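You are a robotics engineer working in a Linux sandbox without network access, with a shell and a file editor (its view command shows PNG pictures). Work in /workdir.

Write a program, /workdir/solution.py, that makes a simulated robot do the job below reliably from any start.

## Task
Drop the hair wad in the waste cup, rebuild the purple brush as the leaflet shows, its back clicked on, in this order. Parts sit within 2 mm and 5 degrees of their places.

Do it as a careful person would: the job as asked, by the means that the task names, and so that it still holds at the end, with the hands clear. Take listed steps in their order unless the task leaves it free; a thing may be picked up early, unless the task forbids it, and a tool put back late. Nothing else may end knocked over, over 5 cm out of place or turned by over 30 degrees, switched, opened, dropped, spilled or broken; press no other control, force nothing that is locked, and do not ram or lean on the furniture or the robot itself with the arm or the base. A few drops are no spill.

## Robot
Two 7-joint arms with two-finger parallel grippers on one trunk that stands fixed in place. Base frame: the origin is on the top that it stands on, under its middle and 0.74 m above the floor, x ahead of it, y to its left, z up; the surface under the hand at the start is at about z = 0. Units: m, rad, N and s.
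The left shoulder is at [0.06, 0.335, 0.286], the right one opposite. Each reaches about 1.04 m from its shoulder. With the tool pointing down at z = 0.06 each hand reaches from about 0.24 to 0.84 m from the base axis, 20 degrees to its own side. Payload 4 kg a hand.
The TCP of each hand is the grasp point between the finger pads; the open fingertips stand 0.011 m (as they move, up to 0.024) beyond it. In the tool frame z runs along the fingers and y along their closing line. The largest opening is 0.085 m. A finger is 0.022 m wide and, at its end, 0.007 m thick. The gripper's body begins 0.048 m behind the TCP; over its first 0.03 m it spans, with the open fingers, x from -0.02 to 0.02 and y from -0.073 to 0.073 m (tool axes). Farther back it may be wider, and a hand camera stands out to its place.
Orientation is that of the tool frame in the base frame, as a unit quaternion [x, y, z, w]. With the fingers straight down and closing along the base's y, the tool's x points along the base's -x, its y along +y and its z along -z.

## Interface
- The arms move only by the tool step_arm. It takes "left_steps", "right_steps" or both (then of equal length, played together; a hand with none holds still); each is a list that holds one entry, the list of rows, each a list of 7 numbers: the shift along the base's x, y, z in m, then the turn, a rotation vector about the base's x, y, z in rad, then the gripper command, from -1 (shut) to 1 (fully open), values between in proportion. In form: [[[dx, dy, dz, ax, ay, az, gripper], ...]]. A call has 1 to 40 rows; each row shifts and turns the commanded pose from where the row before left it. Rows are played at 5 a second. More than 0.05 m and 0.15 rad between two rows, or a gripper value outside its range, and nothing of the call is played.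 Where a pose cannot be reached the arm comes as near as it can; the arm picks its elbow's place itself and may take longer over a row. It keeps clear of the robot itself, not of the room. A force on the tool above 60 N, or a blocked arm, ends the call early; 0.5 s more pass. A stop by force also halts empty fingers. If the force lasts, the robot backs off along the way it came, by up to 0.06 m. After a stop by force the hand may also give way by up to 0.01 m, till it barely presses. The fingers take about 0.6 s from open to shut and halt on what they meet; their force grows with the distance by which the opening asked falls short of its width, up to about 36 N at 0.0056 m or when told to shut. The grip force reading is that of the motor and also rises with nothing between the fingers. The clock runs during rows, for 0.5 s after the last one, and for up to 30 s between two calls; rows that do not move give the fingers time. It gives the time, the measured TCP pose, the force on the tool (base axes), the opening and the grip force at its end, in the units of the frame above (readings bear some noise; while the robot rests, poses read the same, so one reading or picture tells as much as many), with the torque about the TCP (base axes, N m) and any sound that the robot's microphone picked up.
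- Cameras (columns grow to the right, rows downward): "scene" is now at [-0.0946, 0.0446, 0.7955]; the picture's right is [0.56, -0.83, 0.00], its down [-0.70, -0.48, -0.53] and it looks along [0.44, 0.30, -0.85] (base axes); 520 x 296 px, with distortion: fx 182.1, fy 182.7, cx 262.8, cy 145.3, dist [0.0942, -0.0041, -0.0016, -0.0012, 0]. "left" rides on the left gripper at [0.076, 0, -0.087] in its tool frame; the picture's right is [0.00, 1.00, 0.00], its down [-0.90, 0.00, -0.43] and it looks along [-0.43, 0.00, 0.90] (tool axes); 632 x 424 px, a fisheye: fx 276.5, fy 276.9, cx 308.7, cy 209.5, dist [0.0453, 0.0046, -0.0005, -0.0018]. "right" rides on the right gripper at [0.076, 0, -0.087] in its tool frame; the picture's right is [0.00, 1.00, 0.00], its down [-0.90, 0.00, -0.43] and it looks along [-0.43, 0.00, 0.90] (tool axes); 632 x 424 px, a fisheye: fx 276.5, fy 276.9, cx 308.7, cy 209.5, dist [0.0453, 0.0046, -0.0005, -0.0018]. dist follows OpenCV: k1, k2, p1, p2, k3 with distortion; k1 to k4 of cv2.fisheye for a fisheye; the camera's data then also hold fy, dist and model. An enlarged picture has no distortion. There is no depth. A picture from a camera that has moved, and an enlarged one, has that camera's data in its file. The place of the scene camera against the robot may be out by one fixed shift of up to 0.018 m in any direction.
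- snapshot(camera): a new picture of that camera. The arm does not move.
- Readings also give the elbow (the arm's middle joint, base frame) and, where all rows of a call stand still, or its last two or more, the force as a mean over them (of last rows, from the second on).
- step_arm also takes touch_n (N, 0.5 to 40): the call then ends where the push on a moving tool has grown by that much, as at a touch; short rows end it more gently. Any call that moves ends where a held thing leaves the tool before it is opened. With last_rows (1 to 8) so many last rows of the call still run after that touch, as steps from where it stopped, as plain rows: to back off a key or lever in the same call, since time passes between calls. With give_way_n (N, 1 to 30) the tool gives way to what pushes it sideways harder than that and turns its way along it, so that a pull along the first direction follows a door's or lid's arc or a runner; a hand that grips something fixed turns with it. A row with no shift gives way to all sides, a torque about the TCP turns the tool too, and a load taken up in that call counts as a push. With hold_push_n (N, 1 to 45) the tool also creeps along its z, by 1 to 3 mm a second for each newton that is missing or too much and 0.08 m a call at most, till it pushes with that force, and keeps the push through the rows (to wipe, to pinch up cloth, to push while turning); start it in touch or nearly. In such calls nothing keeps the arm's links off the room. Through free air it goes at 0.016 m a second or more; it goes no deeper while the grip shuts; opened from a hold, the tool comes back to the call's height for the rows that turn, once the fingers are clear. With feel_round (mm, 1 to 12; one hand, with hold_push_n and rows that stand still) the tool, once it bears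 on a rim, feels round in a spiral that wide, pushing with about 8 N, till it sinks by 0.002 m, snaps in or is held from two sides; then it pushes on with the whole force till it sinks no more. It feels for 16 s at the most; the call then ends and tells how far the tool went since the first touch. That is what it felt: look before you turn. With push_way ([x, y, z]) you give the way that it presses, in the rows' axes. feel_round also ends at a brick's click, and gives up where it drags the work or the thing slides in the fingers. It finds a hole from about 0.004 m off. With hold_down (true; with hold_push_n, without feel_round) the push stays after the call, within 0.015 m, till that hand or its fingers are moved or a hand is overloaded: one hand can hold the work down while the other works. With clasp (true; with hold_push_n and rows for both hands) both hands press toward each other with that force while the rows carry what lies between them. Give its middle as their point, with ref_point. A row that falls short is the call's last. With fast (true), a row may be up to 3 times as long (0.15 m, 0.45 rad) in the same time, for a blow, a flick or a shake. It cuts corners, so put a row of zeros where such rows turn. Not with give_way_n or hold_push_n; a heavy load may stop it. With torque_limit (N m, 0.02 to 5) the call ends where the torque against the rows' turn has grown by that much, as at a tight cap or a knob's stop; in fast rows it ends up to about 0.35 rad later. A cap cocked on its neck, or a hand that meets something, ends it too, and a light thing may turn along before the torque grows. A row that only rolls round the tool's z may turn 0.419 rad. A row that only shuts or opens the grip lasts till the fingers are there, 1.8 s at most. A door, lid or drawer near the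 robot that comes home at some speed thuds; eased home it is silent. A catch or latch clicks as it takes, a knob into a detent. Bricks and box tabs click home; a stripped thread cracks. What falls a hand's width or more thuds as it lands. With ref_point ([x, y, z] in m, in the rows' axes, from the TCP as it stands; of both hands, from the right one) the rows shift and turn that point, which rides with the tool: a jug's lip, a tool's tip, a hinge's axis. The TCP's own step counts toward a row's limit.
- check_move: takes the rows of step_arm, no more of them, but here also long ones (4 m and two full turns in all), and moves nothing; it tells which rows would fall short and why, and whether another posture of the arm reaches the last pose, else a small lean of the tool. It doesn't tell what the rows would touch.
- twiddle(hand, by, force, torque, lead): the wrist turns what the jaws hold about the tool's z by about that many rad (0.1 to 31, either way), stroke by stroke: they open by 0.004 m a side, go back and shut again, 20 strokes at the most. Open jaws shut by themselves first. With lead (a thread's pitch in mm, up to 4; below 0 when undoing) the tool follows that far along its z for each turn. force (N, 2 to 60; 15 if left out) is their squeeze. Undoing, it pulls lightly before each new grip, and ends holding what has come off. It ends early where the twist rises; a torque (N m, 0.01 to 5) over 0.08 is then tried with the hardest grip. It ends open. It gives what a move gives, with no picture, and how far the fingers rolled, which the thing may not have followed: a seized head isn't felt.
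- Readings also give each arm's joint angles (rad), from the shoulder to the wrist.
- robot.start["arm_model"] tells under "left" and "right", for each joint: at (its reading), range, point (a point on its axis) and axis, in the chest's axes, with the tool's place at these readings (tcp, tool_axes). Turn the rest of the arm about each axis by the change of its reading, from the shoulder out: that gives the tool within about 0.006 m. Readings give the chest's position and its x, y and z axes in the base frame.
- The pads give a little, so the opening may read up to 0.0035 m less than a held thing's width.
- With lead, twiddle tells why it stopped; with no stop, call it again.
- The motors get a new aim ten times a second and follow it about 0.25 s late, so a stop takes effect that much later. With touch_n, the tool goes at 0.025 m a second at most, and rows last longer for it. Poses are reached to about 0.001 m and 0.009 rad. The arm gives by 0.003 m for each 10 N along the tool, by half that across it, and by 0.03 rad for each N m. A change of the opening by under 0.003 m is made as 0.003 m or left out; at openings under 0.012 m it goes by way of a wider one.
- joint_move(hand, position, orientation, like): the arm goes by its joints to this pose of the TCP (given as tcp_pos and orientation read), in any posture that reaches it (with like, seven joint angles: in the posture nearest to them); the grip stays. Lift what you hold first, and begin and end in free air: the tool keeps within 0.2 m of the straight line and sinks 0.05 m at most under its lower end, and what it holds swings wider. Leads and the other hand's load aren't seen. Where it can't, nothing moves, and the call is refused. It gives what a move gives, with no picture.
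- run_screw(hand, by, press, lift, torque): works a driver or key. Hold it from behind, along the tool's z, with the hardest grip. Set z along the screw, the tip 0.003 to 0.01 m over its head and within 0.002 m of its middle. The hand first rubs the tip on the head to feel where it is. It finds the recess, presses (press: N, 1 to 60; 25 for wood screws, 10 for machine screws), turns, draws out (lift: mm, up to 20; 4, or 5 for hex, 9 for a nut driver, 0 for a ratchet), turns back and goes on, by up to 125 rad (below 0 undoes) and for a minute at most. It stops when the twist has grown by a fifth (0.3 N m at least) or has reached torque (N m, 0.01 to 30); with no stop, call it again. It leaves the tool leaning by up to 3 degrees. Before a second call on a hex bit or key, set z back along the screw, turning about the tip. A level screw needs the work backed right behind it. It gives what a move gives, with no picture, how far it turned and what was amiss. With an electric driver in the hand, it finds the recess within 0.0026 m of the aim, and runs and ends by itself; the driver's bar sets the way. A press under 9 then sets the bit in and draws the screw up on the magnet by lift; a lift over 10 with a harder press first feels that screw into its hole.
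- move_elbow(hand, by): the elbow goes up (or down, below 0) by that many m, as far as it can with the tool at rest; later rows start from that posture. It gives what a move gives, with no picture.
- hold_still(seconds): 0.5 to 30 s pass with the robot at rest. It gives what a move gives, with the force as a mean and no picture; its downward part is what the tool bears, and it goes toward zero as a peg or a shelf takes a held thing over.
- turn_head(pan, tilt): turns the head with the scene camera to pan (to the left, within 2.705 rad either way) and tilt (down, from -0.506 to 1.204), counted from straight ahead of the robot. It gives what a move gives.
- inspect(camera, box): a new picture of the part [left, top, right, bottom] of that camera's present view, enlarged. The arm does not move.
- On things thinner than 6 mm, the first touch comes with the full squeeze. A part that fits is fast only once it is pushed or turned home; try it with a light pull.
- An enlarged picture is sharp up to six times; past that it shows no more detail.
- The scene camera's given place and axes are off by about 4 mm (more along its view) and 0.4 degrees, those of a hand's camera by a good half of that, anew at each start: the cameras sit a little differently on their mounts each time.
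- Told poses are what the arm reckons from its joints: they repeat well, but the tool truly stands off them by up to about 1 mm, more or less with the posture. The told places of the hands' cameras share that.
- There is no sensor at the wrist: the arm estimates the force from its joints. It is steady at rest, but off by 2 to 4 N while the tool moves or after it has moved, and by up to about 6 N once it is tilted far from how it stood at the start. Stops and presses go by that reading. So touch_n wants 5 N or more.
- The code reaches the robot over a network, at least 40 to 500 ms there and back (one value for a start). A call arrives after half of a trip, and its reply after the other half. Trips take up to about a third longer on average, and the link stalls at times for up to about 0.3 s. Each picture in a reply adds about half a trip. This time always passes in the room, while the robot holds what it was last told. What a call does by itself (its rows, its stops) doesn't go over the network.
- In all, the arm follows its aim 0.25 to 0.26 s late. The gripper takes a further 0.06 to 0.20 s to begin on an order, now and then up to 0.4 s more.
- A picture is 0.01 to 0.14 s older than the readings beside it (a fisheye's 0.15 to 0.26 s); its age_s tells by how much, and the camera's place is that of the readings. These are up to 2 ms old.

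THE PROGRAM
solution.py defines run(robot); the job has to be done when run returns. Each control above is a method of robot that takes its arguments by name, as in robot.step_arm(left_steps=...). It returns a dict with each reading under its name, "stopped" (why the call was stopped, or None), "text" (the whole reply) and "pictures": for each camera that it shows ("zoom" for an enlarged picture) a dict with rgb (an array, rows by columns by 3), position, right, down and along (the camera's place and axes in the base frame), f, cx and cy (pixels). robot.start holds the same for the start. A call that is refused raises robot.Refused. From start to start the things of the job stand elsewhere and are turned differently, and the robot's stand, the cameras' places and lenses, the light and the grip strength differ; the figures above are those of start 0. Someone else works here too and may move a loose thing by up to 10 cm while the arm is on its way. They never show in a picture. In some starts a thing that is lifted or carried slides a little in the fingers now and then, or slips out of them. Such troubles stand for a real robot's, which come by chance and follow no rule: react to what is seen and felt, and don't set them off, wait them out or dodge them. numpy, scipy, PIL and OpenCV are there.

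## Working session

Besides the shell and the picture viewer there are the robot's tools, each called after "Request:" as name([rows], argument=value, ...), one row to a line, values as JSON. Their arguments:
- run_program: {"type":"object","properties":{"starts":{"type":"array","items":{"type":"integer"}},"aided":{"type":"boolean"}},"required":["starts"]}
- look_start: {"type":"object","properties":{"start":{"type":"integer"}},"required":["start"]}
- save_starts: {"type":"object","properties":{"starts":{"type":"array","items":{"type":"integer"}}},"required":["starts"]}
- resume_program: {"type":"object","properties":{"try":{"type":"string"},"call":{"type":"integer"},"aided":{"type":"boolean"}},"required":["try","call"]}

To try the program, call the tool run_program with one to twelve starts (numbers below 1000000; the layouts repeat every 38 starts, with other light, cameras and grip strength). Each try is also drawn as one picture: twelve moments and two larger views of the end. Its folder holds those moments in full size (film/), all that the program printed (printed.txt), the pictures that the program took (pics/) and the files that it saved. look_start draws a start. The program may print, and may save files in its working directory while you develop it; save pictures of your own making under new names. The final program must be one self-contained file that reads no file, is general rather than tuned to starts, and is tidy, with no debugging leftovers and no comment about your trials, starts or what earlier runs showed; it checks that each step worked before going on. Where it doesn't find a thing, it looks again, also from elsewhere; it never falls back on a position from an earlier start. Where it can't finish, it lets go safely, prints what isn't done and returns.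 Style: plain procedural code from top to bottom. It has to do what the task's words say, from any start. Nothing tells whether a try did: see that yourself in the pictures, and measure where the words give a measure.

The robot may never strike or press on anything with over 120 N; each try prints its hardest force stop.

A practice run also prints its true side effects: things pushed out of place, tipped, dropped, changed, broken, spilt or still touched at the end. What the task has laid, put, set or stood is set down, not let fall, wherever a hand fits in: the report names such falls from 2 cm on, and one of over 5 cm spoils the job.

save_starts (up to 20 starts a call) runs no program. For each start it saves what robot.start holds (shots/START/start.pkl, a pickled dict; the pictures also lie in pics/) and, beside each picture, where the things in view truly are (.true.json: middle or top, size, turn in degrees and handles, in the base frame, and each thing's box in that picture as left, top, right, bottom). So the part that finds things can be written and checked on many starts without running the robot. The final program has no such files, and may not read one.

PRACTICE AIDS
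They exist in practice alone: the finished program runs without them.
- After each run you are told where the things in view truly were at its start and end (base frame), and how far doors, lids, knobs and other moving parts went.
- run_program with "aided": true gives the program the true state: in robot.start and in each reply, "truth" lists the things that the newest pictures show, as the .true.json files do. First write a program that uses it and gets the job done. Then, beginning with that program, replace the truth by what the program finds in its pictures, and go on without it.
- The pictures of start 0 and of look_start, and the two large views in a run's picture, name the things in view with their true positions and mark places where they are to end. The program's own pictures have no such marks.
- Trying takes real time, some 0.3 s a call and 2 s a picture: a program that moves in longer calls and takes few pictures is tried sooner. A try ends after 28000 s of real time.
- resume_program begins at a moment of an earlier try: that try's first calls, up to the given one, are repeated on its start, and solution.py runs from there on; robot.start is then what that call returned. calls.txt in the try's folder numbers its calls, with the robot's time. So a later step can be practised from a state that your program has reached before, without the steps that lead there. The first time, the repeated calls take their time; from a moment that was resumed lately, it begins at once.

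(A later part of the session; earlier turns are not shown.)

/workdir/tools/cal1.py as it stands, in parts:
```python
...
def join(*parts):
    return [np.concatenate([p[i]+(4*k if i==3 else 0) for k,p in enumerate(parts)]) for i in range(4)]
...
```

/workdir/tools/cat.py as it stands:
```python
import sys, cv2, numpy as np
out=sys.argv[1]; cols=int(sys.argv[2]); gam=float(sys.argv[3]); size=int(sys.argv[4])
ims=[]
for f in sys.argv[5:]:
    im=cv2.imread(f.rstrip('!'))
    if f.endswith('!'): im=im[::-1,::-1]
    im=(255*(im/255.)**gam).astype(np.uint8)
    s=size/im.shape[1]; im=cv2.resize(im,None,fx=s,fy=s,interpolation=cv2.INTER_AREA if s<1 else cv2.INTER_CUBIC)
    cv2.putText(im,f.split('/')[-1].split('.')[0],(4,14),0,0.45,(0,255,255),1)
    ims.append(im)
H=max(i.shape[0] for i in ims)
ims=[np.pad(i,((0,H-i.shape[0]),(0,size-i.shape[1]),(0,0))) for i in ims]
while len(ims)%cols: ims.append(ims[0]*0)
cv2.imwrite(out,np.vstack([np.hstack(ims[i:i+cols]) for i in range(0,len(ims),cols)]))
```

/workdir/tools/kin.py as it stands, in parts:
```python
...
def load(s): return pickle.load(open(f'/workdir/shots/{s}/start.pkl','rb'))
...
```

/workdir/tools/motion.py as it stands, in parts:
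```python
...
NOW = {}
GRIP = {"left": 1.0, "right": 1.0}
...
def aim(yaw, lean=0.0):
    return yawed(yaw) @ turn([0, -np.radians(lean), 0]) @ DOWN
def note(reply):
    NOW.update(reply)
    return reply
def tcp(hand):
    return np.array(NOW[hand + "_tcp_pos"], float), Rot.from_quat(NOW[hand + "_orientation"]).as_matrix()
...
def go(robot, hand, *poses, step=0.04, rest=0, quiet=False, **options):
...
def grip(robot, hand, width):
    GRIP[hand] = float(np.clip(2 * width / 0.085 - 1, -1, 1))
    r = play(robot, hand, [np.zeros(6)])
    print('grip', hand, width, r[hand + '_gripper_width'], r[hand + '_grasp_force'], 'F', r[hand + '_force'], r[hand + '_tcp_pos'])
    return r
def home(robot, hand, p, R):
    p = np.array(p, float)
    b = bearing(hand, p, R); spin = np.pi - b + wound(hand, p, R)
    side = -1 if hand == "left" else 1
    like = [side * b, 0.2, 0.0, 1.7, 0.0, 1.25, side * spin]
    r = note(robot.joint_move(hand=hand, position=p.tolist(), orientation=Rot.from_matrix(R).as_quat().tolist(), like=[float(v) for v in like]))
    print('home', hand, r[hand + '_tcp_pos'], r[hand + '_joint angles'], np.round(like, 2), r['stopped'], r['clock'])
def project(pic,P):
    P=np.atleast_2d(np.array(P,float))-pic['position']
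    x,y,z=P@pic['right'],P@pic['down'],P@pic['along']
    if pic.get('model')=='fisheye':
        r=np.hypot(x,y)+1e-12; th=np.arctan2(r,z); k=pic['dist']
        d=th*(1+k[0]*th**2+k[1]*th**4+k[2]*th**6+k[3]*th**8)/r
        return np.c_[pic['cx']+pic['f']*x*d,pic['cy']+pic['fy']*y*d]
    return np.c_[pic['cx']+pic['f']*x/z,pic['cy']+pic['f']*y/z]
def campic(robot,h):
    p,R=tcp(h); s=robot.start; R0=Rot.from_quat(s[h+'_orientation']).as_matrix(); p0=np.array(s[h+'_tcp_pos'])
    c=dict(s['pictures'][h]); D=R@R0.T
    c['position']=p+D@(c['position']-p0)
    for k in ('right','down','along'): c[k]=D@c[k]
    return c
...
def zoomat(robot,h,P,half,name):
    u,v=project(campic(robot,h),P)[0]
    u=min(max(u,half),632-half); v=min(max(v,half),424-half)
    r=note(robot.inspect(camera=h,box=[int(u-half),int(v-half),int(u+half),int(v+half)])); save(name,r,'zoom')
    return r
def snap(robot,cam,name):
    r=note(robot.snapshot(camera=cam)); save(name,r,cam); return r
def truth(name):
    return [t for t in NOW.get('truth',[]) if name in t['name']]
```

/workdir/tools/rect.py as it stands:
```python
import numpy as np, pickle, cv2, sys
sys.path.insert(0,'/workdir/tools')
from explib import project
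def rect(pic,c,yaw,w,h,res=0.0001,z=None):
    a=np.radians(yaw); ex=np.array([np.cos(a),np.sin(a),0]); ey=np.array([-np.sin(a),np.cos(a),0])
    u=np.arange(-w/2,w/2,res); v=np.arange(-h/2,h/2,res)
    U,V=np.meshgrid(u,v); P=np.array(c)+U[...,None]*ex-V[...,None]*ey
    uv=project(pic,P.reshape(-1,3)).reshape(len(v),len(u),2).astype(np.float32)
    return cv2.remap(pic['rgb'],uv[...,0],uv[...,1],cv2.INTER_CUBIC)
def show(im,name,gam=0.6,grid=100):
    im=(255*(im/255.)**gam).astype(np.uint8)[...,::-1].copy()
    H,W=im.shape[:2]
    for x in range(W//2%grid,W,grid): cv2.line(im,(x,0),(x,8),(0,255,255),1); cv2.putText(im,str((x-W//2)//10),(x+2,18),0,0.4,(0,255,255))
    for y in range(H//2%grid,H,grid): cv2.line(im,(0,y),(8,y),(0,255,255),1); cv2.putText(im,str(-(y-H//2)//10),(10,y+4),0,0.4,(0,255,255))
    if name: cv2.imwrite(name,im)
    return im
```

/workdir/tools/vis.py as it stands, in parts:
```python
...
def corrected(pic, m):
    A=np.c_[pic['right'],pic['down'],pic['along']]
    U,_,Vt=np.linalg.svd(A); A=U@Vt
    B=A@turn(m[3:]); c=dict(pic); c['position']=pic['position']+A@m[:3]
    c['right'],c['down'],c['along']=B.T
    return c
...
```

View /workdir/view/a.png

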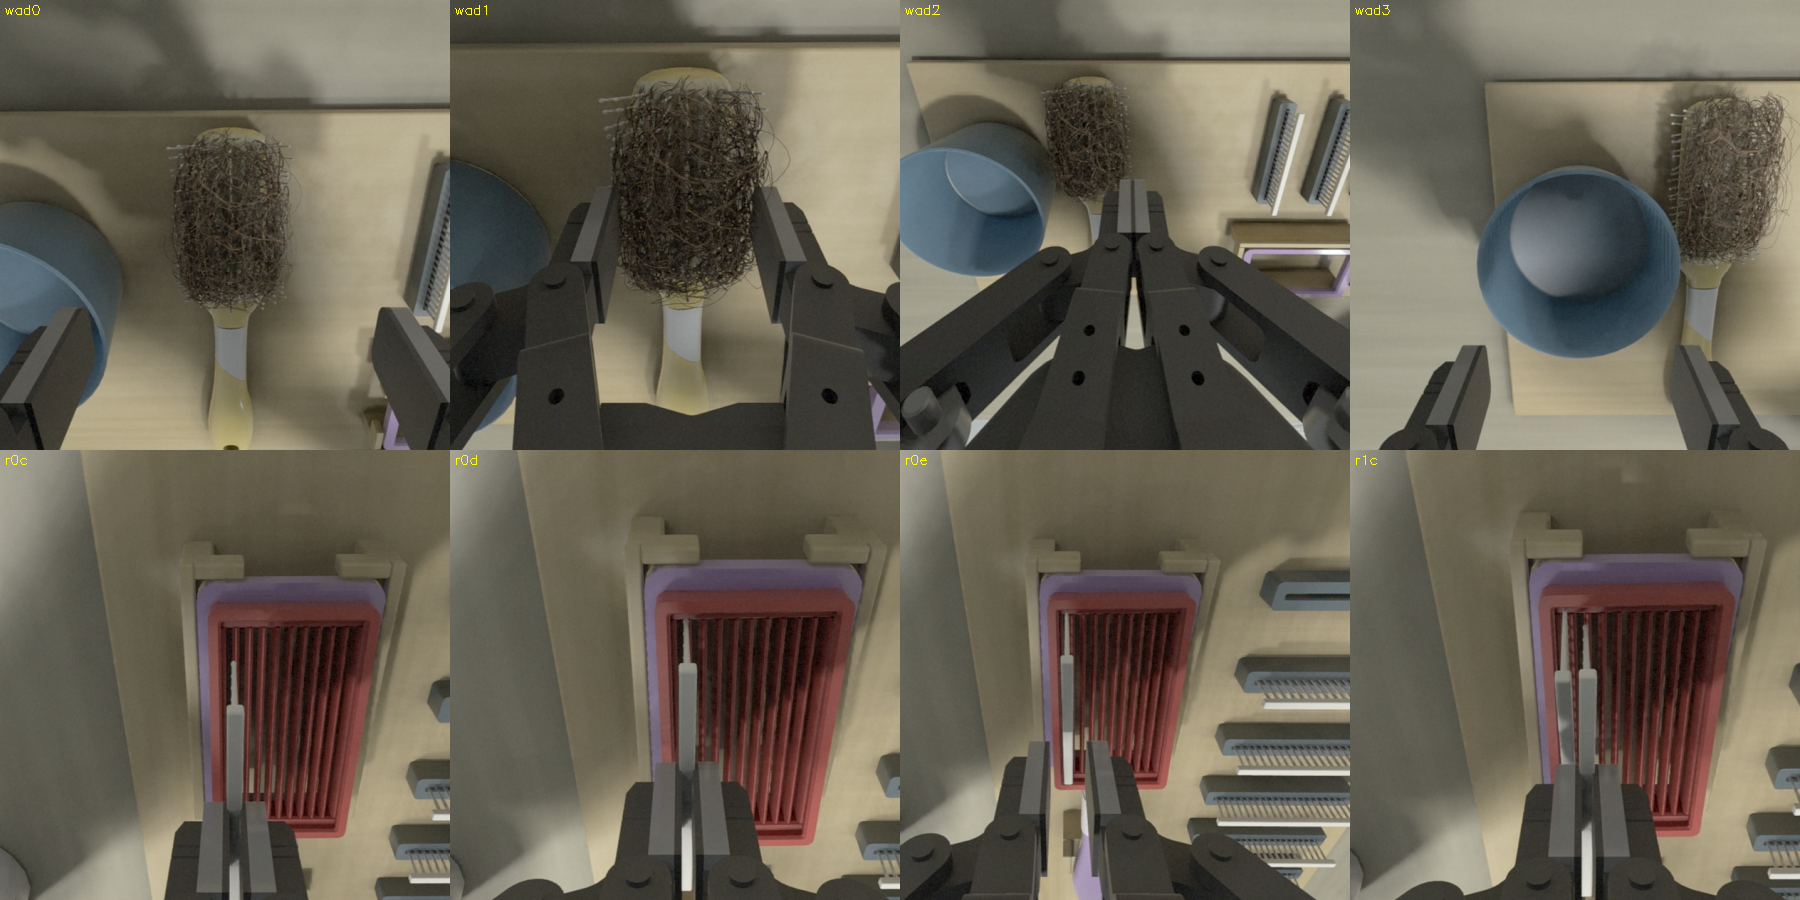

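```bash
cd /workdir
cat > tools/e5.py <<'E'
def tell(robot,*names):
    note(robot.snapshot(camera='left'))
    for n in names:
        for t in truth(n): print('   T',t['name'],t.get('centre'),t.get('yaw'),t.get('tilt'),t.get('foot_top_z'))
def run(robot):
    note(robot.start)
    home(robot,'left',[0.36,0.55,0.22],aim(-150,0))
    R=aim(-270,62)
    go(robot,'left',([0.373,0.60,0.085],R),rest=2); zoomat(robot,'left',[0.373,0.615,0.04],130,'side')
    R=aim(-360+20,62)
    go(robot,'left',([0.373,0.615,0.15],aim(-180,0)),rest=2)
    R=aim(-180,0)
    go(robot,'left',([0.373,0.615,0.060],R),touch_n=8)
    for w in (0.065,0.058,0.052,0.048,0.044,0.040):
        r=grip(robot,'left',w)
        if r['left_grasp_force']>15: break
    tell(robot,'wad','hairbrush')
    for z in (0.064,0.07,0.08,0.1,0.13):
        go(robot,'left',([0.373,0.615,z],R),step=0.004)
        tell(robot,'wad','hairbrush')
    snap(robot,'left','up')
E
cat tools/motion.py tools/e5.py > solution.py
```

```text
(no output)
```

Request:
run_program(starts=[0], aided=true)

```text
start 0: the program ran to its end; ended at 40 s after 22 calls; force stops 0; side effects: yellow brush/cap is still touched; picture: runs/008_start0/film.png
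truly, at the start (base frame, m): hair wad middle [0.373, 0.615, 0.051], turned 0.0 degrees; waste cup top [0.33, 0.723, 0.016], turned -90.0 degrees; red brush cushion middle [0.198, 0.26, 0.02], turned 165.0 degrees; pin row middle [0.352, 0.505, 0.027], turned 0.0 degrees; pin row middle [0.352, 0.463, 0.027], turned 0.0 degrees; pin row middle [0.352, 0.421, 0.027], turned 0.0 degrees; pin row middle [0.352, 0.379, 0.027], turned 0.0 degrees; pin row middle [0.352, 0.337, 0.027], turned 0.0 degrees; pin row middle [0.352, 0.295, 0.027], turned 0.0 degrees; pin row middle [0.352, 0.253, 0.027], turned 0.0 degrees; pin row middle [0.352, 0.211, 0.027], turned 0.0 degrees; pin row middle [0.352, 0.169, 0.027], turned 0.0 degrees; pin row middle [0.352, 0.127, 0.027], turned 0.0 degrees; purple brush back middle [0.211, 0.145, 0.019], turned -118.0 degrees; hairbrush middle [0.3, 0.615, 0.029], turned 0.0 degrees; brush leaflet middle [0.578, 0.422, 0.133], turned -91.0 degrees
truly, at the end (base frame, m): hair wad middle [0.373, 0.614, 0.121], turned 0.0 degrees; waste cup top [0.33, 0.723, 0.016], turned -90.0 degrees; red brush cushion middle [0.198, 0.26, 0.02], turned 165.0 degrees; pin row middle [0.352, 0.505, 0.027], turned 0.0 degrees; pin row middle [0.352, 0.463, 0.027], turned 0.0 degrees; pin row middle [0.352, 0.421, 0.027], turned 0.0 degrees; pin row middle [0.352, 0.379, 0.027], turned 0.0 degrees; pin row middle [0.352, 0.337, 0.027], turned 0.0 degrees; pin row middle [0.352, 0.295, 0.027], turned 0.0 degrees; pin row middle [0.352, 0.253, 0.027], turned 0.0 degrees; pin row middle [0.352, 0.211, 0.027], turned 0.0 degrees; pin row middle [0.352, 0.169, 0.027], turned 0.0 degrees; pin row middle [0.352, 0.127, 0.027], turned 0.0 degrees; purple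 brush back middle [0.211, 0.145, 0.019], turned -118.0 degrees; hairbrush middle [0.3, 0.615, 0.098], turned 0.0 degrees; waste cup middle [0.33, 0.723, 0.042], turned -90.0 degrees
home left [0.3602, 0.5495, 0.2194] [-0.784, 0.262, -0.187, 1.862, 0.058, 1.028, 0.044] [-0.63  0.2   0.    1.7   0.    1.25  0.11] None 8.3
go left [0.373 0.6   0.085] err mm [0.8 0.5 1.5] mrad [-9.  1. -4.] F [-1.3, 0.9, 0.9] w 0.0852 0.1 q [-0.026, 0.899, -0.037, 2.292, 1.6, 1.103, -0.052]  t 14.0
go left [0.373 0.615 0.15 ] err mm [ 0.6  0.6 -0.7] mrad [-2.  6. -4.] F [-0.5, -0.6, -1.8] w 0.0852 0.0 q [-1.004, 0.494, -0.374, 1.808, 0.227, 0.887, 0.529]  t 19.4
go left [0.373 0.615 0.06 ] err mm [ 0.2  0.  -0.3] mrad [ 2. -2.  4.] F [-0.2, 1.1, 0.5] w 0.0852 0.0 q [-0.958, 0.649, -0.314, 1.911, 0.325, 0.628, 0.435]  t 23.8
grip left 0.065 0.0653 0.0 F [0.0, 1.3, 0.4] [0.3734, 0.6152, 0.0599]
grip left 0.058 0.0583 0.1 F [-0.1, 1.2, 0.6] [0.3734, 0.6152, 0.0599]
grip left 0.052 0.0523 0.1 F [0.0, 1.1, 0.5] [0.3734, 0.6152, 0.0599]
grip left 0.048 0.0492 2.1 F [0.2, 1.2, 0.5] [0.3734, 0.6152, 0.0599]
grip left 0.044 0.0487 24.2 F [-0.1, 1.4, 0.9] [0.3734, 0.6153, 0.0602]
   T hair wad [0.373, 0.615, 0.051] 0.0 0 [0.04, 0.061]
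   T hairbrush [0.3, 0.615, 0.029] 0.0 0 [0.012, 0.045]
go left [0.373 0.615 0.064] err mm [ 0.3 -0.6 -0.6] mrad [-6. -0. -4.] F [1.0, 1.0, -0.5] w 0.0487 23.3 q [-0.969, 0.646, -0.326, 1.902, 0.318, 0.648, 0.452]  t 30.8
   T hair wad [0.372, 0.614, 0.054] 0.0 1 [0.043, 0.064]
   T hairbrush [0.299, 0.614, 0.031] 0.0 0 [0.015, 0.048]
go left [0.373 0.615 0.07 ] err mm [-0.5  0.6  0.1] mrad [-4. -2.  4.] F [1.9, -1.7, -1.4] w 0.0487 23.4 q [-0.974, 0.632, -0.33, 1.901, 0.309, 0.66, 0.454]  t 32.3
   T hair wad [0.372, 0.615, 0.06] 0.0 0 [0.05, 0.071]
   T hairbrush [0.299, 0.615, 0.038] 0.0 0 [0.021, 0.055]
go left [0.373 0.615 0.08 ] err mm [0.  0.1 0.3] mrad [ 4.  2. -4.] F [1.5, -0.2, -1.0] w 0.0487 22.9 q [-0.97, 0.611, -0.333, 1.892, 0.307, 0.688, 0.457]  t 34.0
   T hair wad [0.373, 0.615, 0.071] 0.0 0 [0.06, 0.081]
   T hairbrush [0.3, 0.616, 0.049] 0.0 0 [0.032, 0.066]
go left [0.373 0.615 0.1  ] err mm [-0.2  0.  -0.6] mrad [4. 2. 6.] F [0.4, -0.5, -2.5] w 0.0487 23.9 q [-0.983, 0.574, -0.347, 1.876, 0.283, 0.738, 0.469]  t 36.1
   T hair wad [0.372, 0.615, 0.09] 0.0 0 [0.079, 0.101]
   T hairbrush [0.3, 0.615, 0.068] 0.0 0 [0.051, 0.085]
go left [0.373 0.615 0.13 ] err mm [-0.1 -0.4  0.3] mrad [-4. -4. -4.] F [1.0, -0.8, -2.9] w 0.0487 23.4 q [-1.011, 0.522, -0.377, 1.841, 0.246, 0.824, 0.515]  t 38.8
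   T hair wad [0.373, 0.615, 0.121] 0.0 0 [0.11, 0.132]
   T hairbrush [0.3, 0.615, 0.098] 0.0 0 [0.081, 0.116]
```

```bash
cd /workdir; R=runs/008_start0; python3 tools/cat.py view/a.png 2 0.6 632 $R/side.png! $R/film/11*.png
```

```text
(no output)
```

View /workdir/view/a.png

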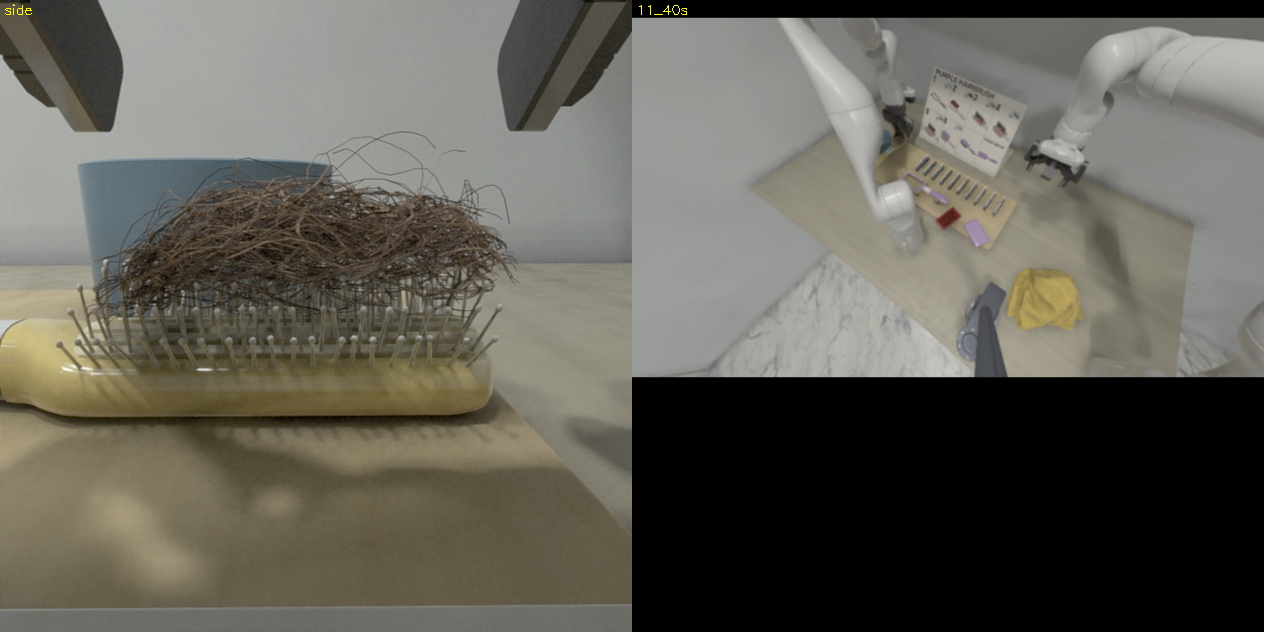

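```bash
cd /workdir
cat runs/008_start0/calls.txt | head -14 | tr '\n' ';'
cat > tools/e6.py <<'E'
def tell(robot,*names):
    note(robot.snapshot(camera='left'))
    print('   T',' | '.join(str((t['name'],t.get('centre'),t.get('yaw'),t.get('tilt'))) for n in names for t in truth(n)),NOW['left_ft_torque'])
def run(robot):
    note(robot.start)
    home(robot,'left',[0.36,0.55,0.22],aim(-150,0))
    R=aim(-180,0)
    go(robot,'left',([0.373,0.615,0.1],R),([0.373,0.615,0.059],R))
    grip(robot,'left',0.05);grip(robot,'left',0.0)
    go(robot,'left',([0.373,0.615,0.064],R),step=0.004)
    for a in (3,6,9,12,16):
        go(robot,'left',([0.373,0.615,0.064],aim(-180,-a)),step=0.004)
        tell(robot,'wad','hairbrush')
    go(robot,'left',([0.373,0.615,0.1],aim(-180,-a)),step=0.004)
    tell(robot,'wad','hairbrush')
    go(robot,'left',([0.373,0.615,0.12],R),([0.373,0.3,0.12],R),([0.5,-0.05,0.12],R),([0.5,-0.05,0.055],R))
    go(robot,'left',([0.5,-0.05,0.04],R),step=0.003,touch_n=6)
    tell(robot,'wad','hairbrush')
E
cat tools/motion.py tools/e6.py | sed -e "s/'left',\[0.36,0.55,0.22\],aim(-150,0))/'left',[0.36,0.55,0.22],aim(-150,0)); home(robot,'right',[0.35,-0.25,0.25],aim(-180,0))/" > solution.py
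```

```text
1 8.3 s joint_move;2 14.0 s step_arm;3 14.3 s inspect;4 19.4 s step_arm;5 23.8 s step_arm;6 25.0 s step_arm;7 26.1 s step_arm;8 27.2 s step_arm;9 28.4 s step_arm;10 29.5 s step_arm;11 29.7 s snapshot;12 30.8 s step_arm;13 31.0 s snapshot;14 32.3 s step_arm;
```

Request:
run_program(starts=[0], aided=true)

```text
start 0: the program ran to its end; ended at 40 s after 21 calls; force stops 0; side effects: yellow brush/cap is still touched; picture: runs/009_start0/film.png
truly, at the start (base frame, m): hair wad middle [0.373, 0.615, 0.051], turned 0.0 degrees; waste cup top [0.33, 0.723, 0.016], turned -90.0 degrees; red brush cushion middle [0.198, 0.26, 0.02], turned 165.0 degrees; pin row middle [0.352, 0.505, 0.027], turned 0.0 degrees; pin row middle [0.352, 0.463, 0.027], turned 0.0 degrees; pin row middle [0.352, 0.421, 0.027], turned 0.0 degrees; pin row middle [0.352, 0.379, 0.027], turned 0.0 degrees; pin row middle [0.352, 0.337, 0.027], turned 0.0 degrees; pin row middle [0.352, 0.295, 0.027], turned 0.0 degrees; pin row middle [0.352, 0.253, 0.027], turned 0.0 degrees; pin row middle [0.352, 0.211, 0.027], turned 0.0 degrees; pin row middle [0.352, 0.169, 0.027], turned 0.0 degrees; pin row middle [0.352, 0.127, 0.027], turned 0.0 degrees; purple brush back middle [0.211, 0.145, 0.019], turned -118.0 degrees; hairbrush middle [0.3, 0.615, 0.029], turned 0.0 degrees; brush leaflet middle [0.578, 0.422, 0.133], turned -91.0 degrees
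truly, at the end (base frame, m): hair wad middle [0.5, -0.051, 0.039], turned 0.0 degrees; red brush cushion middle [0.198, 0.26, 0.02], turned 165.0 degrees; pin row middle [0.352, 0.421, 0.027], turned 0.0 degrees; pin row middle [0.352, 0.379, 0.027], turned 0.0 degrees; pin row middle [0.352, 0.337, 0.027], turned 0.0 degrees; pin row middle [0.352, 0.295, 0.027], turned 0.0 degrees; pin row middle [0.352, 0.253, 0.027], turned 0.0 degrees; pin row middle [0.352, 0.211, 0.027], turned 0.0 degrees; pin row middle [0.352, 0.169, 0.027], turned 0.0 degrees; pin row middle [0.352, 0.127, 0.027], turned 0.0 degrees; purple brush back middle [0.211, 0.145, 0.019], turned -118.0 degrees; hairbrush middle [0.427, -0.05, 0.017], turned 0.0 degrees; yellow t-shirt middle [0.153, -0.135, 0.035], its own corners (two of the hem, then the upper outer ends) [[0.073, -0.129, 0.002], [0.152, -0.109, 0.001], [0.171, -0.233, 0.001], [0.093, -0.062, 0.003]], the middle of its top edge [0.246, -0.187, 0.002], 18% lying open
.0487 35.9 F [-0.5, -0.6, 1.4] [0.3726, 0.615, 0.0596]
go left [0.373 0.615 0.064] err mm [ 0.2  0.3 -0.7] mrad [-2. -2. -2.] F [-0.2, 1.3, 0.3] w 0.0487 35.6 q [-0.89, 0.63, -0.209, 1.908, 0.208, 0.625, 0.552]  t 22.8
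go left [0.373 0.615 0.064] err mm [0.  0.5 0.5] mrad [8. 4. 4.] F [1.0, 1.6, -0.2] w 0.0487 35.6 q [-0.925, 0.611, -0.229, 1.948, 0.194, 0.56, 0.572]  t 23.7
   T ('hair wad', [0.374, 0.615, 0.056], 0.0, 2) | ('hairbrush', [0.302, 0.615, 0.031], 0.0, 2) [-0.26, 0.25, -0.15]
go left [0.373 0.615 0.064] err mm [ 0.3 -0.6 -0.1] mrad [-6. -3. -2.] F [1.2, -1.0, 0.2] w 0.0487 35.7 q [-0.998, 0.607, -0.279, 1.984, 0.166, 0.501, 0.632]  t 25.0
   T ('hair wad', [0.375, 0.614, 0.055], 0.0, 2) | ('hairbrush', [0.302, 0.614, 0.031], 0.0, 2) [0.12, 0.23, -0.09]
go left [0.373 0.615 0.064] err mm [-0.6  0.3 -0.3] mrad [-0.  3. -0.] F [2.5, -0.1, 1.1] w 0.0487 36.2 q [-1.047, 0.6, -0.311, 2.021, 0.152, 0.438, 0.663]  t 26.3
   T ('hair wad', [0.374, 0.615, 0.054], 0.0, 2) | ('hairbrush', [0.302, 0.615, 0.031], 0.0, 2) [-0.14, 0.39, 0.02]
go left [0.373 0.615 0.064] err mm [ 0.9 -0.3  0.4] mrad [ 0. -3. -0.] F [-0.9, 0.4, 2.0] w 0.0487 35.3 q [-1.117, 0.602, -0.363, 2.058, 0.129, 0.374, 0.71]  t 27.7
   T ('hair wad', [0.376, 0.615, 0.055], 0.0, 3) | ('hairbrush', [0.304, 0.615, 0.031], 0.0, 2) [-0.21, -0.07, -0.06]
go left [0.373 0.615 0.064] err mm [-0.9  0.3  0.1] mrad [2. 0. 0.] F [1.8, -1.6, 1.8] w 0.0487 35.4 q [-1.216, 0.611, -0.435, 2.107, 0.113, 0.288, 0.771]  t 29.0
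   T ('hair wad', [0.375, 0.615, 0.054], 0.0, 3) | ('hairbrush', [0.303, 0.616, 0.03], 0.0, 3) [0.07, 0.33, 0.03]
go left [0.373 0.615 0.1  ] err mm [0.2 0.5 0. ] mrad [ 2. -4.  0.] F [0.2, -0.8, -1.4] w 0.0487 34.8 q [-1.262, 0.532, -0.49, 2.073, 0.08, 0.4, 0.782]  t 31.9
   T ('hair wad', [0.377, 0.615, 0.09], 0.0, 3) | ('hairbrush', [0.305, 0.616, 0.066], 0.0, 3) [0.02, 0.08, -0.01]
go left [ 0.5   -0.05   0.055] err mm [-0.3 -1.3  0.1] mrad [-2.  2.  2.] F [0.0, 1.2, 1.2] w 0.0487 35.9 q [0.569, 0.916, -0.276, 1.299, 0.265, 0.962, -0.895]  t 37.6
go left [ 0.5  -0.05  0.04] err mm [-0.3 -0.5  7.6] mrad [-6. -4. -0.] F [0.7, -0.1, -0.1] w 0.0485 34.5 q [0.567, 0.922, -0.272, 1.318, 0.267, 0.93, -0.895] stopped in row 6 (left hand): the force on the tool changed by as much as was asked; the commanded pose now lies on the row's line, as far along as the tool got t 39.5
   T ('hair wad', [0.5, -0.051, 0.039], 0.0, 0) | ('hairbrush', [0.427, -0.05, 0.017], 0.0, 0) [0.02, 0.08, 0.05]
```

```bash
cd /workdir
cat > tools/e7.py <<'E'
def tell(robot,*names):
    note(robot.snapshot(camera='left'))
    print('   T',' | '.join(str((t['name'],t.get('centre'),t.get('yaw'),t.get('tilt'))) for n in names for t in truth(n)),NOW['left_force'],NOW['right_force'])
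def run(robot):
    note(robot.start); GRIP['left']=-1
    R=aim(-360,25); N=np.array([0.41,-0.05,0.003])
    go(robot,'right',([0.3,-0.2,0.2],R))
    grip(robot,'right',0.05)
    go(robot,'right',(N-R[:,2]*0.08,R),rest=2)
    snap(robot,'right','neck')
    go(robot,'right',(N-R[:,2]*0.024+[0,0,.005],R),step=0.005,touch_n=8)
    grip(robot,'right',0.0)
    tell(robot,'wad','hairbrush')
    p,Q=tcp('left')
    for z in (1,2,3,4,6,8,12,20):
        go(robot,'left',(p+[0,0,z/1000],Q),step=0.004)
        tell(robot,'wad','hairbrush')
    grip(robot,'right',0.05)
    go(robot,'right',(N-R[:,2]*0.1,R),([0.3,-0.2,0.2],R))
    go(robot,'left',([0.5,-0.05,0.12],Q),([0.373,0.3,0.12],Q),([0.373,0.6,0.13],Q),([0.33,0.723,0.13],Q),rest=2)
    snap(robot,'left','held')
    go(robot,'left',([0.33,0.723,0.09],Q),step=0.01,touch_n=6)
    tell(robot,'wad','cup')
    grip(robot,'left',0.065)
    go(robot,'left',([0.33,0.723,0.16],Q),rest=2)
    snap(robot,'left','incup')
    tell(robot,'wad','cup')
    go(robot,'left',([0.373,0.3,0.16],Q),([0.43,-0.05,0.14],Q),rest=2)
    snap(robot,'left','bare')
    tell(robot,'hairbrush')
E
cat tools/motion.py tools/e7.py | sed -e "s/def campic/def campic_/" > solution.py
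```

```text
(no output)
```

Request:
resume_program(try="009_start0", call=21, aided=true)

```text
start 0: the program ran to its end; ended at 88 s after 36 calls; force stops 0; side effects: none; picture: runs/010_start0/film.png
truly, at the start (base frame, m): hair wad middle [0.373, 0.615, 0.051], turned 0.0 degrees; waste cup top [0.33, 0.723, 0.016], turned -90.0 degrees; red brush cushion middle [0.198, 0.26, 0.02], turned 165.0 degrees; pin row middle [0.352, 0.505, 0.027], turned 0.0 degrees; pin row middle [0.352, 0.463, 0.027], turned 0.0 degrees; pin row middle [0.352, 0.421, 0.027], turned 0.0 degrees; pin row middle [0.352, 0.379, 0.027], turned 0.0 degrees; pin row middle [0.352, 0.337, 0.027], turned 0.0 degrees; pin row middle [0.352, 0.295, 0.027], turned 0.0 degrees; pin row middle [0.352, 0.253, 0.027], turned 0.0 degrees; pin row middle [0.352, 0.211, 0.027], turned 0.0 degrees; pin row middle [0.352, 0.169, 0.027], turned 0.0 degrees; pin row middle [0.352, 0.127, 0.027], turned 0.0 degrees; purple brush back middle [0.211, 0.145, 0.019], turned -118.0 degrees; hairbrush middle [0.3, 0.615, 0.029], turned 0.0 degrees; brush leaflet middle [0.578, 0.422, 0.133], turned -91.0 degrees
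truly, at the end (base frame, m): hair wad middle [0.33, 0.722, 0.027], turned 1.0 degrees; red brush cushion middle [0.198, 0.26, 0.02], turned 165.0 degrees; pin row middle [0.352, 0.463, 0.027], turned 0.0 degrees; pin row middle [0.352, 0.421, 0.027], turned 0.0 degrees; pin row middle [0.352, 0.379, 0.027], turned 0.0 degrees; pin row middle [0.352, 0.337, 0.027], turned 0.0 degrees; pin row middle [0.352, 0.295, 0.027], turned 0.0 degrees; pin row middle [0.352, 0.253, 0.027], turned 0.0 degrees; pin row middle [0.352, 0.211, 0.027], turned 0.0 degrees; pin row middle [0.352, 0.169, 0.027], turned 0.0 degrees; pin row middle [0.352, 0.127, 0.027], turned 0.0 degrees; purple brush back middle [0.211, 0.145, 0.019], turned -118.0 degrees; hairbrush middle [0.427, -0.05, 0.017], turned 1.0 degrees; yellow t-shirt middle [0.153, -0.135, 0.035], its own corners (two of the hem, then the upper outer ends) [[0.073, -0.129, 0.002], [0.152, -0.109, 0.001], [0.171, -0.233, 0.001], [0.093, -0.062, 0.003]], the middle of its top edge [0.246, -0.187, 0.002], 18% lying open
 0.4] mrad [ 6. -4. -4.] F [1.8, -1.4, -1.3] w 0.0485 35.0 q [0.578, 0.915, -0.267, 1.304, 0.269, 0.955, -0.899]  t 60.9
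   T ('hair wad', [0.5, -0.05, 0.045], 0.0, 1) | ('hairbrush', [0.427, -0.05, 0.017], 0.0, 1) [1.8, -1.4, -1.3] [0.2, -0.9, -2.7]
go left [ 0.5001 -0.0506  0.0557] err mm [ 0.2 -0.4 -0.4] mrad [-0.  4.  4.] F [0.0, -0.3, 0.3] w 0.0485 34.5 q [0.571, 0.916, -0.271, 1.297, 0.26, 0.962, -0.899]  t 62.1
   T ('hair wad', [0.5, -0.051, 0.046], 0.0, 1) | ('hairbrush', [0.427, -0.05, 0.017], 0.0, 1) [0.0, -0.3, 0.3] [0.1, -0.7, -2.7]
go left [ 0.5001 -0.0506  0.0597] err mm [-0.4  0.4  0. ] mrad [-6. -2. -4.] F [0.3, -1.0, -0.1] w 0.0485 35.0 q [0.567, 0.904, -0.274, 1.309, 0.26, 0.956, -0.89]  t 63.6
   T ('hair wad', [0.5, -0.051, 0.051], 0.0, 0) | ('hairbrush', [0.427, -0.05, 0.017], 0.0, 1) [0.3, -1.0, -0.1] [0.2, -0.7, -2.7]
go left [ 0.5001 -0.0506  0.0677] err mm [ 0.1 -0.1  0.6] mrad [ 8. -4.  6.] F [1.0, -0.1, 0.8] w 0.0485 34.8 q [0.578, 0.897, -0.267, 1.29, 0.258, 0.988, -0.901]  t 65.4
   T ('hair wad', [0.5, -0.051, 0.059], 0.0, 1) | ('hairbrush', [0.427, -0.05, 0.017], 0.0, 1) [1.0, -0.1, 0.8] [0.2, -0.6, -2.6]
grip right 0.05 0.0504 0.1 F [0.2, -0.7, -2.7] [0.3996, -0.0499, 0.0295]
go right [ 0.3 -0.2  0.2] err mm [ 0.7 -0.7  0.4] mrad [ 3. -1.  5.] F [0.8, -0.9, -2.3] w 0.0504 0.2 q [0.682, -0.126, -0.15, 2.48, 0.586, 0.559, 1.843]  t 69.2
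go left [0.33  0.723 0.13 ] err mm [0.2 0.2 0. ] mrad [-4.  2. -4.] F [1.8, -0.8, 1.1] w 0.0485 34.8 q [-1.131, 0.604, -0.244, 1.653, 0.171, 0.909, 0.822]  t 75.2
go left [0.33  0.723 0.09 ] err mm [ 0.3 -0.2  0.2] mrad [-4.  2. -4.] F [0.8, -0.6, 0.9] w 0.0485 34.7 q [-1.119, 0.667, -0.225, 1.693, 0.188, 0.806, 0.808]  t 77.9
   T ('hair wad', [0.33, 0.723, 0.081], 0.0, 0) | ('waste cup', [0.33, 0.723, 0.042], -90.0, 0) [0.8, -0.6, 0.9] [0.5, -0.7, -2.4]
grip left 0.065 0.0648 0.0 F [0.5, -0.9, -0.7] [0.3305, 0.723, 0.0907]
go left [0.33  0.723 0.16 ] err mm [ 0.5  0.5 -0.3] mrad [ 8.  0. -4.] F [1.9, -1.2, 0.7] w 0.0648 0.1 q [-1.152, 0.56, -0.278, 1.625, 0.18, 0.976, 0.813]  t 81.2
   T ('hair wad', [0.33, 0.722, 0.027], 1.0, 2) | ('waste cup', None, -90.0, None) | ('waste cup', [0.33, 0.723, 0.042], -90.0, 0) [1.9, -1.2, 0.7] [0.5, -0.7, -2.5]
go left [ 0.43 -0.05  0.14] err mm [-0.8 -0.3 -0.8] mrad [-2.  0.  4.] F [1.1, 0.8, -0.2] w 0.0648 0.1 q [0.557, 0.717, -0.419, 1.443, 0.314, 1.044, -1.047]  t 87.1
   T ('hairbrush', [0.427, -0.05, 0.017], 1.0, 0) [1.1, 0.8, -0.2] [0.5, -0.7, -2.4]
```

```bash
cd /workdir; R=runs/010_start0; sed -e 's/ q \[[^]]*\]//' -e 's/ mrad \[[^]]*\]//' $R/printed.txt | head -16 | cut -c1-170; python3 tools/cat.py view/a.png 2 0.7 632 $R/neck.png $R/held.png $R/incup.png $R/bare.png
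```

```text
go right [ 0.3 -0.2  0.2] err mm [ 0.9 -0.5  1.1] F [0.8, -0.7, -0.8] w 0.0852 0.0  t 45.9
grip right 0.05 0.0499 0.0 F [0.6, -0.7, -0.9] [0.3011, -0.2006, 0.201]
go right [ 0.3762 -0.05    0.0755] err mm [-0.6  0.   0.1] F [-0.4, 0.3, -1.6] w 0.0504 0.0  t 49.7
go right [ 0.3999 -0.05    0.0298] err mm [-0.6 -0.6 -1. ] F [-0.1, -1.2, -0.8] w 0.0499 0.1  t 53.0
grip right 0.0 0.0199 35.6 F [-0.8, -1.0, -2.4] [0.3997, -0.0498, 0.0296]
   T ('hair wad', [0.5, -0.051, 0.039], 0.0, 1) | ('hairbrush', [0.427, -0.05, 0.017], 0.0, 1) [0.7, -1.4, 0.4] [-0.8, -1.0, -2.4]
go left [ 0.5001 -0.0506  0.0487] err mm [ 0.   0.  -0.8] F [1.0, -1.5, -1.1] w 0.0485 34.5  t 55.6
   T ('hair wad', [0.5, -0.051, 0.039], 0.0, 1) | ('hairbrush', [0.427, -0.05, 0.017], 0.0, 1) [1.0, -1.5, -1.1] [-0.9, -0.9, -1.7]
go left [ 0.5001 -0.0506  0.0497] err mm [ 0.3 -0.1  0.6] F [0.8, 0.4, -2.1] w 0.0485 35.1  t 56.9
   T ('hair wad', [0.5, -0.051, 0.041], 0.0, 1) | ('hairbrush', [0.427, -0.05, 0.017], 0.0, 1) [0.8, 0.4, -2.1] [0.2, -0.8, -2.4]
go left [ 0.5001 -0.0506  0.0507] err mm [-0.1  0.1  0.4] F [0.8, 0.4, -1.2] w 0.0485 34.7  t 58.2
   T ('hair wad', [0.5, -0.051, 0.042], 0.0, 1) | ('hairbrush', [0.427, -0.05, 0.017], 0.0, 1) [0.8, 0.4, -1.2] [0.0, -0.9, -2.5]
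go left [ 0.5001 -0.0506  0.0517] err mm [-0.2  0.2 -0.5] F [-0.2, -0.7, -0.4] w 0.0485 34.5  t 59.5
   T ('hair wad', [0.5, -0.051, 0.043], 0.0, 0) | ('hairbrush', [0.427, -0.05, 0.017], 0.0, 1) [-0.2, -0.7, -0.4] [0.2, -0.8, -2.7]
go left [ 0.5001 -0.0506  0.0537] err mm [-0.2  0.4  0.4] F [1.8, -1.4, -1.3] w 0.0485 35.0  t 60.9
   T ('hair wad', [0.5, -0.05, 0.045], 0.0, 1) | ('hairbrush', [0.427, -0.05, 0.017], 0.0, 1) [1.8, -1.4, -1.3] [0.2, -0.9, -2.7]
```

View /workdir/view/a.png

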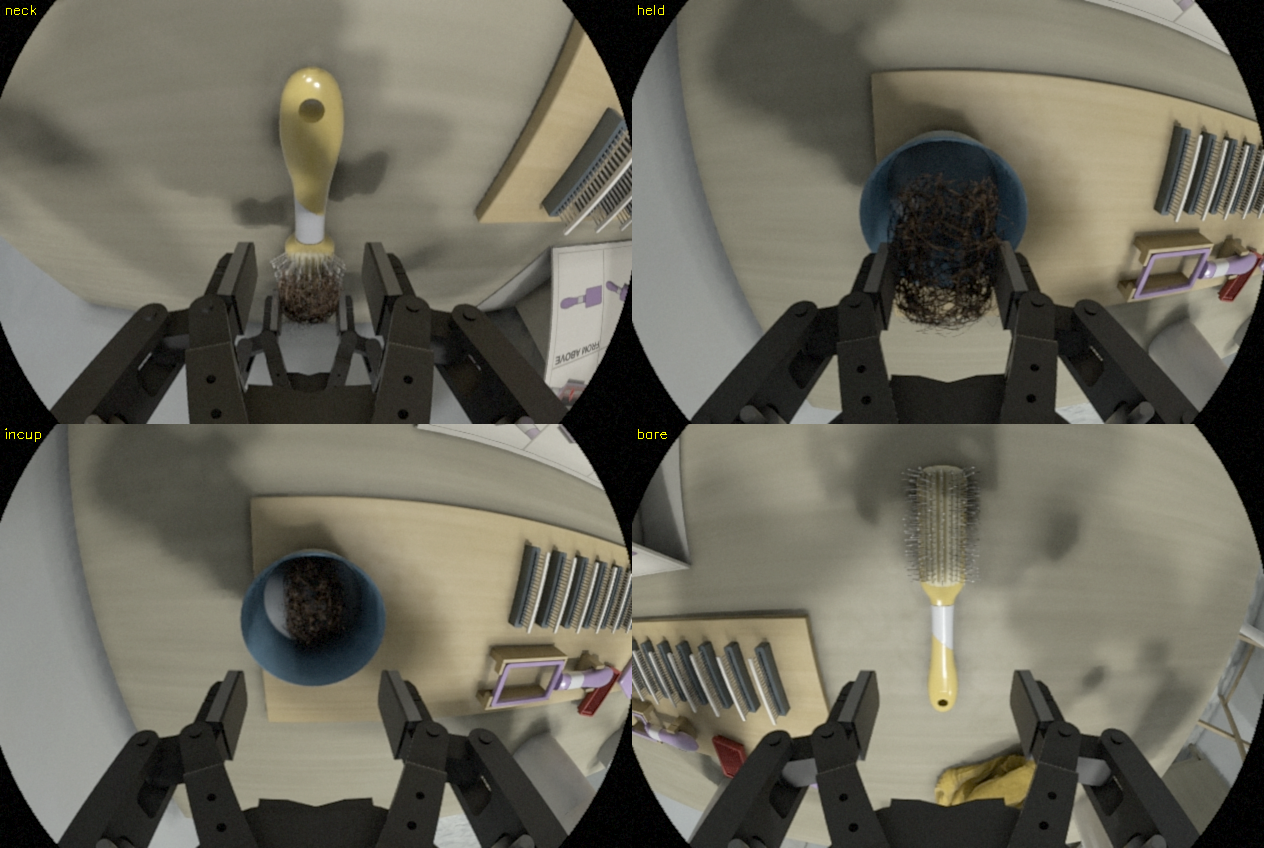

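```bash
cd /workdir
cat > tools/col.py <<'E'
import sys; sys.path.insert(0,'/workdir/tools')
from vis import *
import json
def truth(s):
    T={}
    for c in ('scene','left','right'):
        for t in json.load(open(f'/workdir/shots/{s}/pics/000_{c}.true.json'))['things']:
            if 'centre' in t: T.setdefault(t['name'],{})[tuple(t['centre'])]=t
    return {k:list(v.values()) for k,v in T.items()}
if __name__=='__main__':
  out={}
  for s in range(38):
    d=pickle.load(open(f'/workdir/shots/{s}/start.pkl','rb')); T=truth(s)
    r=np.array(T['pin row'][0]['centre']); w=np.array(T['hair wad'][0]['centre']); a=np.radians(T['hair wad'][0]['yaw']); u=np.array([np.cos(a),np.sin(a),0])
    B=r-[.052,.08,0]; B[2]=0
    pts={'board':B+[.09,.13,.012],'board2':B+[.0,-.25,.012],'table':B+[.15,-.05,0],'table2':B+[.1,-.45,0],'wad':w,'yellow':w-u*.14-[0,0,.025],'back':np.array(T['purple brush back'][0]['centre'])+[0,0,.007],'handle':B+[-.055,-.1,.05],'cush':np.array(T['red brush cushion'][0]['centre'])+[0,0,.006],'shirt':B+[-.147,-.56,.04]}
    if 'waste cup' in T: pts['cup']=np.array(T['waste cup'][0]['centre'])
    for cam in ('left','right'):
        pic=d['pictures'][cam]; im=cv2.GaussianBlur(pic['rgb'].astype(np.float32),(0,0),2)
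        for k,p in pts.items():
            x,y=project(pic,p)[0].round().astype(int)
            if 60<x<570 and 10<y<235: 
                c=im[y,x]+2; out.setdefault(k,[]).append([np.log(c[0]/c[1]),np.log(c[2]/c[1]),c[1]])
  for k,v in out.items():
    v=np.array(v); print(f'{k:8s}',len(v),'R/G',np.percentile(v[:,0],[0,10,50,90,100]).round(2),'B/G',np.percentile(v[:,1],[0,10,50,90,100]).round(2),'G',np.percentile(v[:,2],[0,50,100]).round())
E
python3 tools/col.py; R=runs/007_start0; python3 - <<'E'
import sys; sys.path.insert(0,'/workdir/tools')
from vis import *
import rect
m=np.array([-.73,-1.87,-4.69,-1.86,-7.81,4.51])/1000
L=lambda f: corrected(pickle.load(open('/workdir/runs/'+f+'.pkl','rb')),m)
def plane(pic,c,ex,ey,w,h,res=0.0001):
    u=np.arange(-w/2,w/2,res); v=np.arange(-h/2,h/2,res); U,V=np.meshgrid(u,v)
    P=np.array(c)+U[...,None]*ex-V[...,None]*ey
    uv=project(pic,P.reshape(-1,3)).reshape(len(v),len(u),2).astype(np.float32)
    return cv2.remap(pic['rgb'],uv[...,0],uv[...,1],cv2.INTER_CUBIC)
a=rect.show(plane(L('005_start0/rowside'),[.3526,.5054,.0283],np.array([1,0,0]),np.array([0,0,1]),.12,.04),None)
b=rect.show(plane(L('007_start0/r2e'),[.2455,.4699,.0445],np.array([0,1,0]),np.array([-1,0,0]),.12,.06),None)
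c=cv2.imread('runs/007_start0/r2b.png'); d=cv2.imread('runs/007_start0/r2a.png')
e=(255*(np.hstack([c[:,16:616],d[:,16:616]])/255.)**.6).astype(np.uint8)
cv2.imwrite('view/a.png',np.vstack([a,b,e]))
E
```

```text
board    49 R/G [0.08 0.1  0.13 0.17 0.23] B/G [-0.44 -0.4  -0.34 -0.3  -0.26] G [ 50.  96. 142.]
board2   70 R/G [0.05 0.09 0.12 0.16 0.21] B/G [-0.4  -0.36 -0.32 -0.28 -0.24] G [ 96. 130. 171.]
table    75 R/G [-0.04  0.02  0.06  0.09  0.14] B/G [-0.28 -0.23 -0.2  -0.15 -0.09] G [ 53.  96. 131.]
wad      39 R/G [0.12 0.17 0.2  0.27 0.3 ] B/G [-0.4  -0.34 -0.28 -0.22 -0.17] G [18. 32. 53.]
yellow   31 R/G [0.07 0.08 0.12 0.15 0.19] B/G [-0.65 -0.58 -0.54 -0.44 -0.38] G [ 62. 156. 198.]
back     41 R/G [-0.03  0.02  0.16  0.21  0.26] B/G [-0.02  0.03  0.29  0.33  0.38] G [ 98. 124. 257.]
handle   67 R/G [0.07 0.11 0.18 0.22 0.25] B/G [0.14 0.24 0.3  0.35 0.38] G [ 45.  89. 162.]
cush     52 R/G [0.49 0.66 1.09 1.32 1.41] B/G [-0.26 -0.21 -0.13 -0.07 -0.05] G [ 6. 17. 39.]
table2   51 R/G [-0.03  0.02  0.05  0.09  0.12] B/G [-0.25 -0.22 -0.18 -0.14 -0.11] G [ 83. 110. 145.]
shirt    13 R/G [0.11 0.16 0.2  0.24 0.32] B/G [-1.07 -0.97 -0.86 -0.83 -0.79] G [ 29. 102. 143.]
cup      8 R/G [-0.32 -0.3  -0.28 -0.22 -0.21] B/G [0.12 0.14 0.19 0.2  0.2 ] G [50. 77. 97.]
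```

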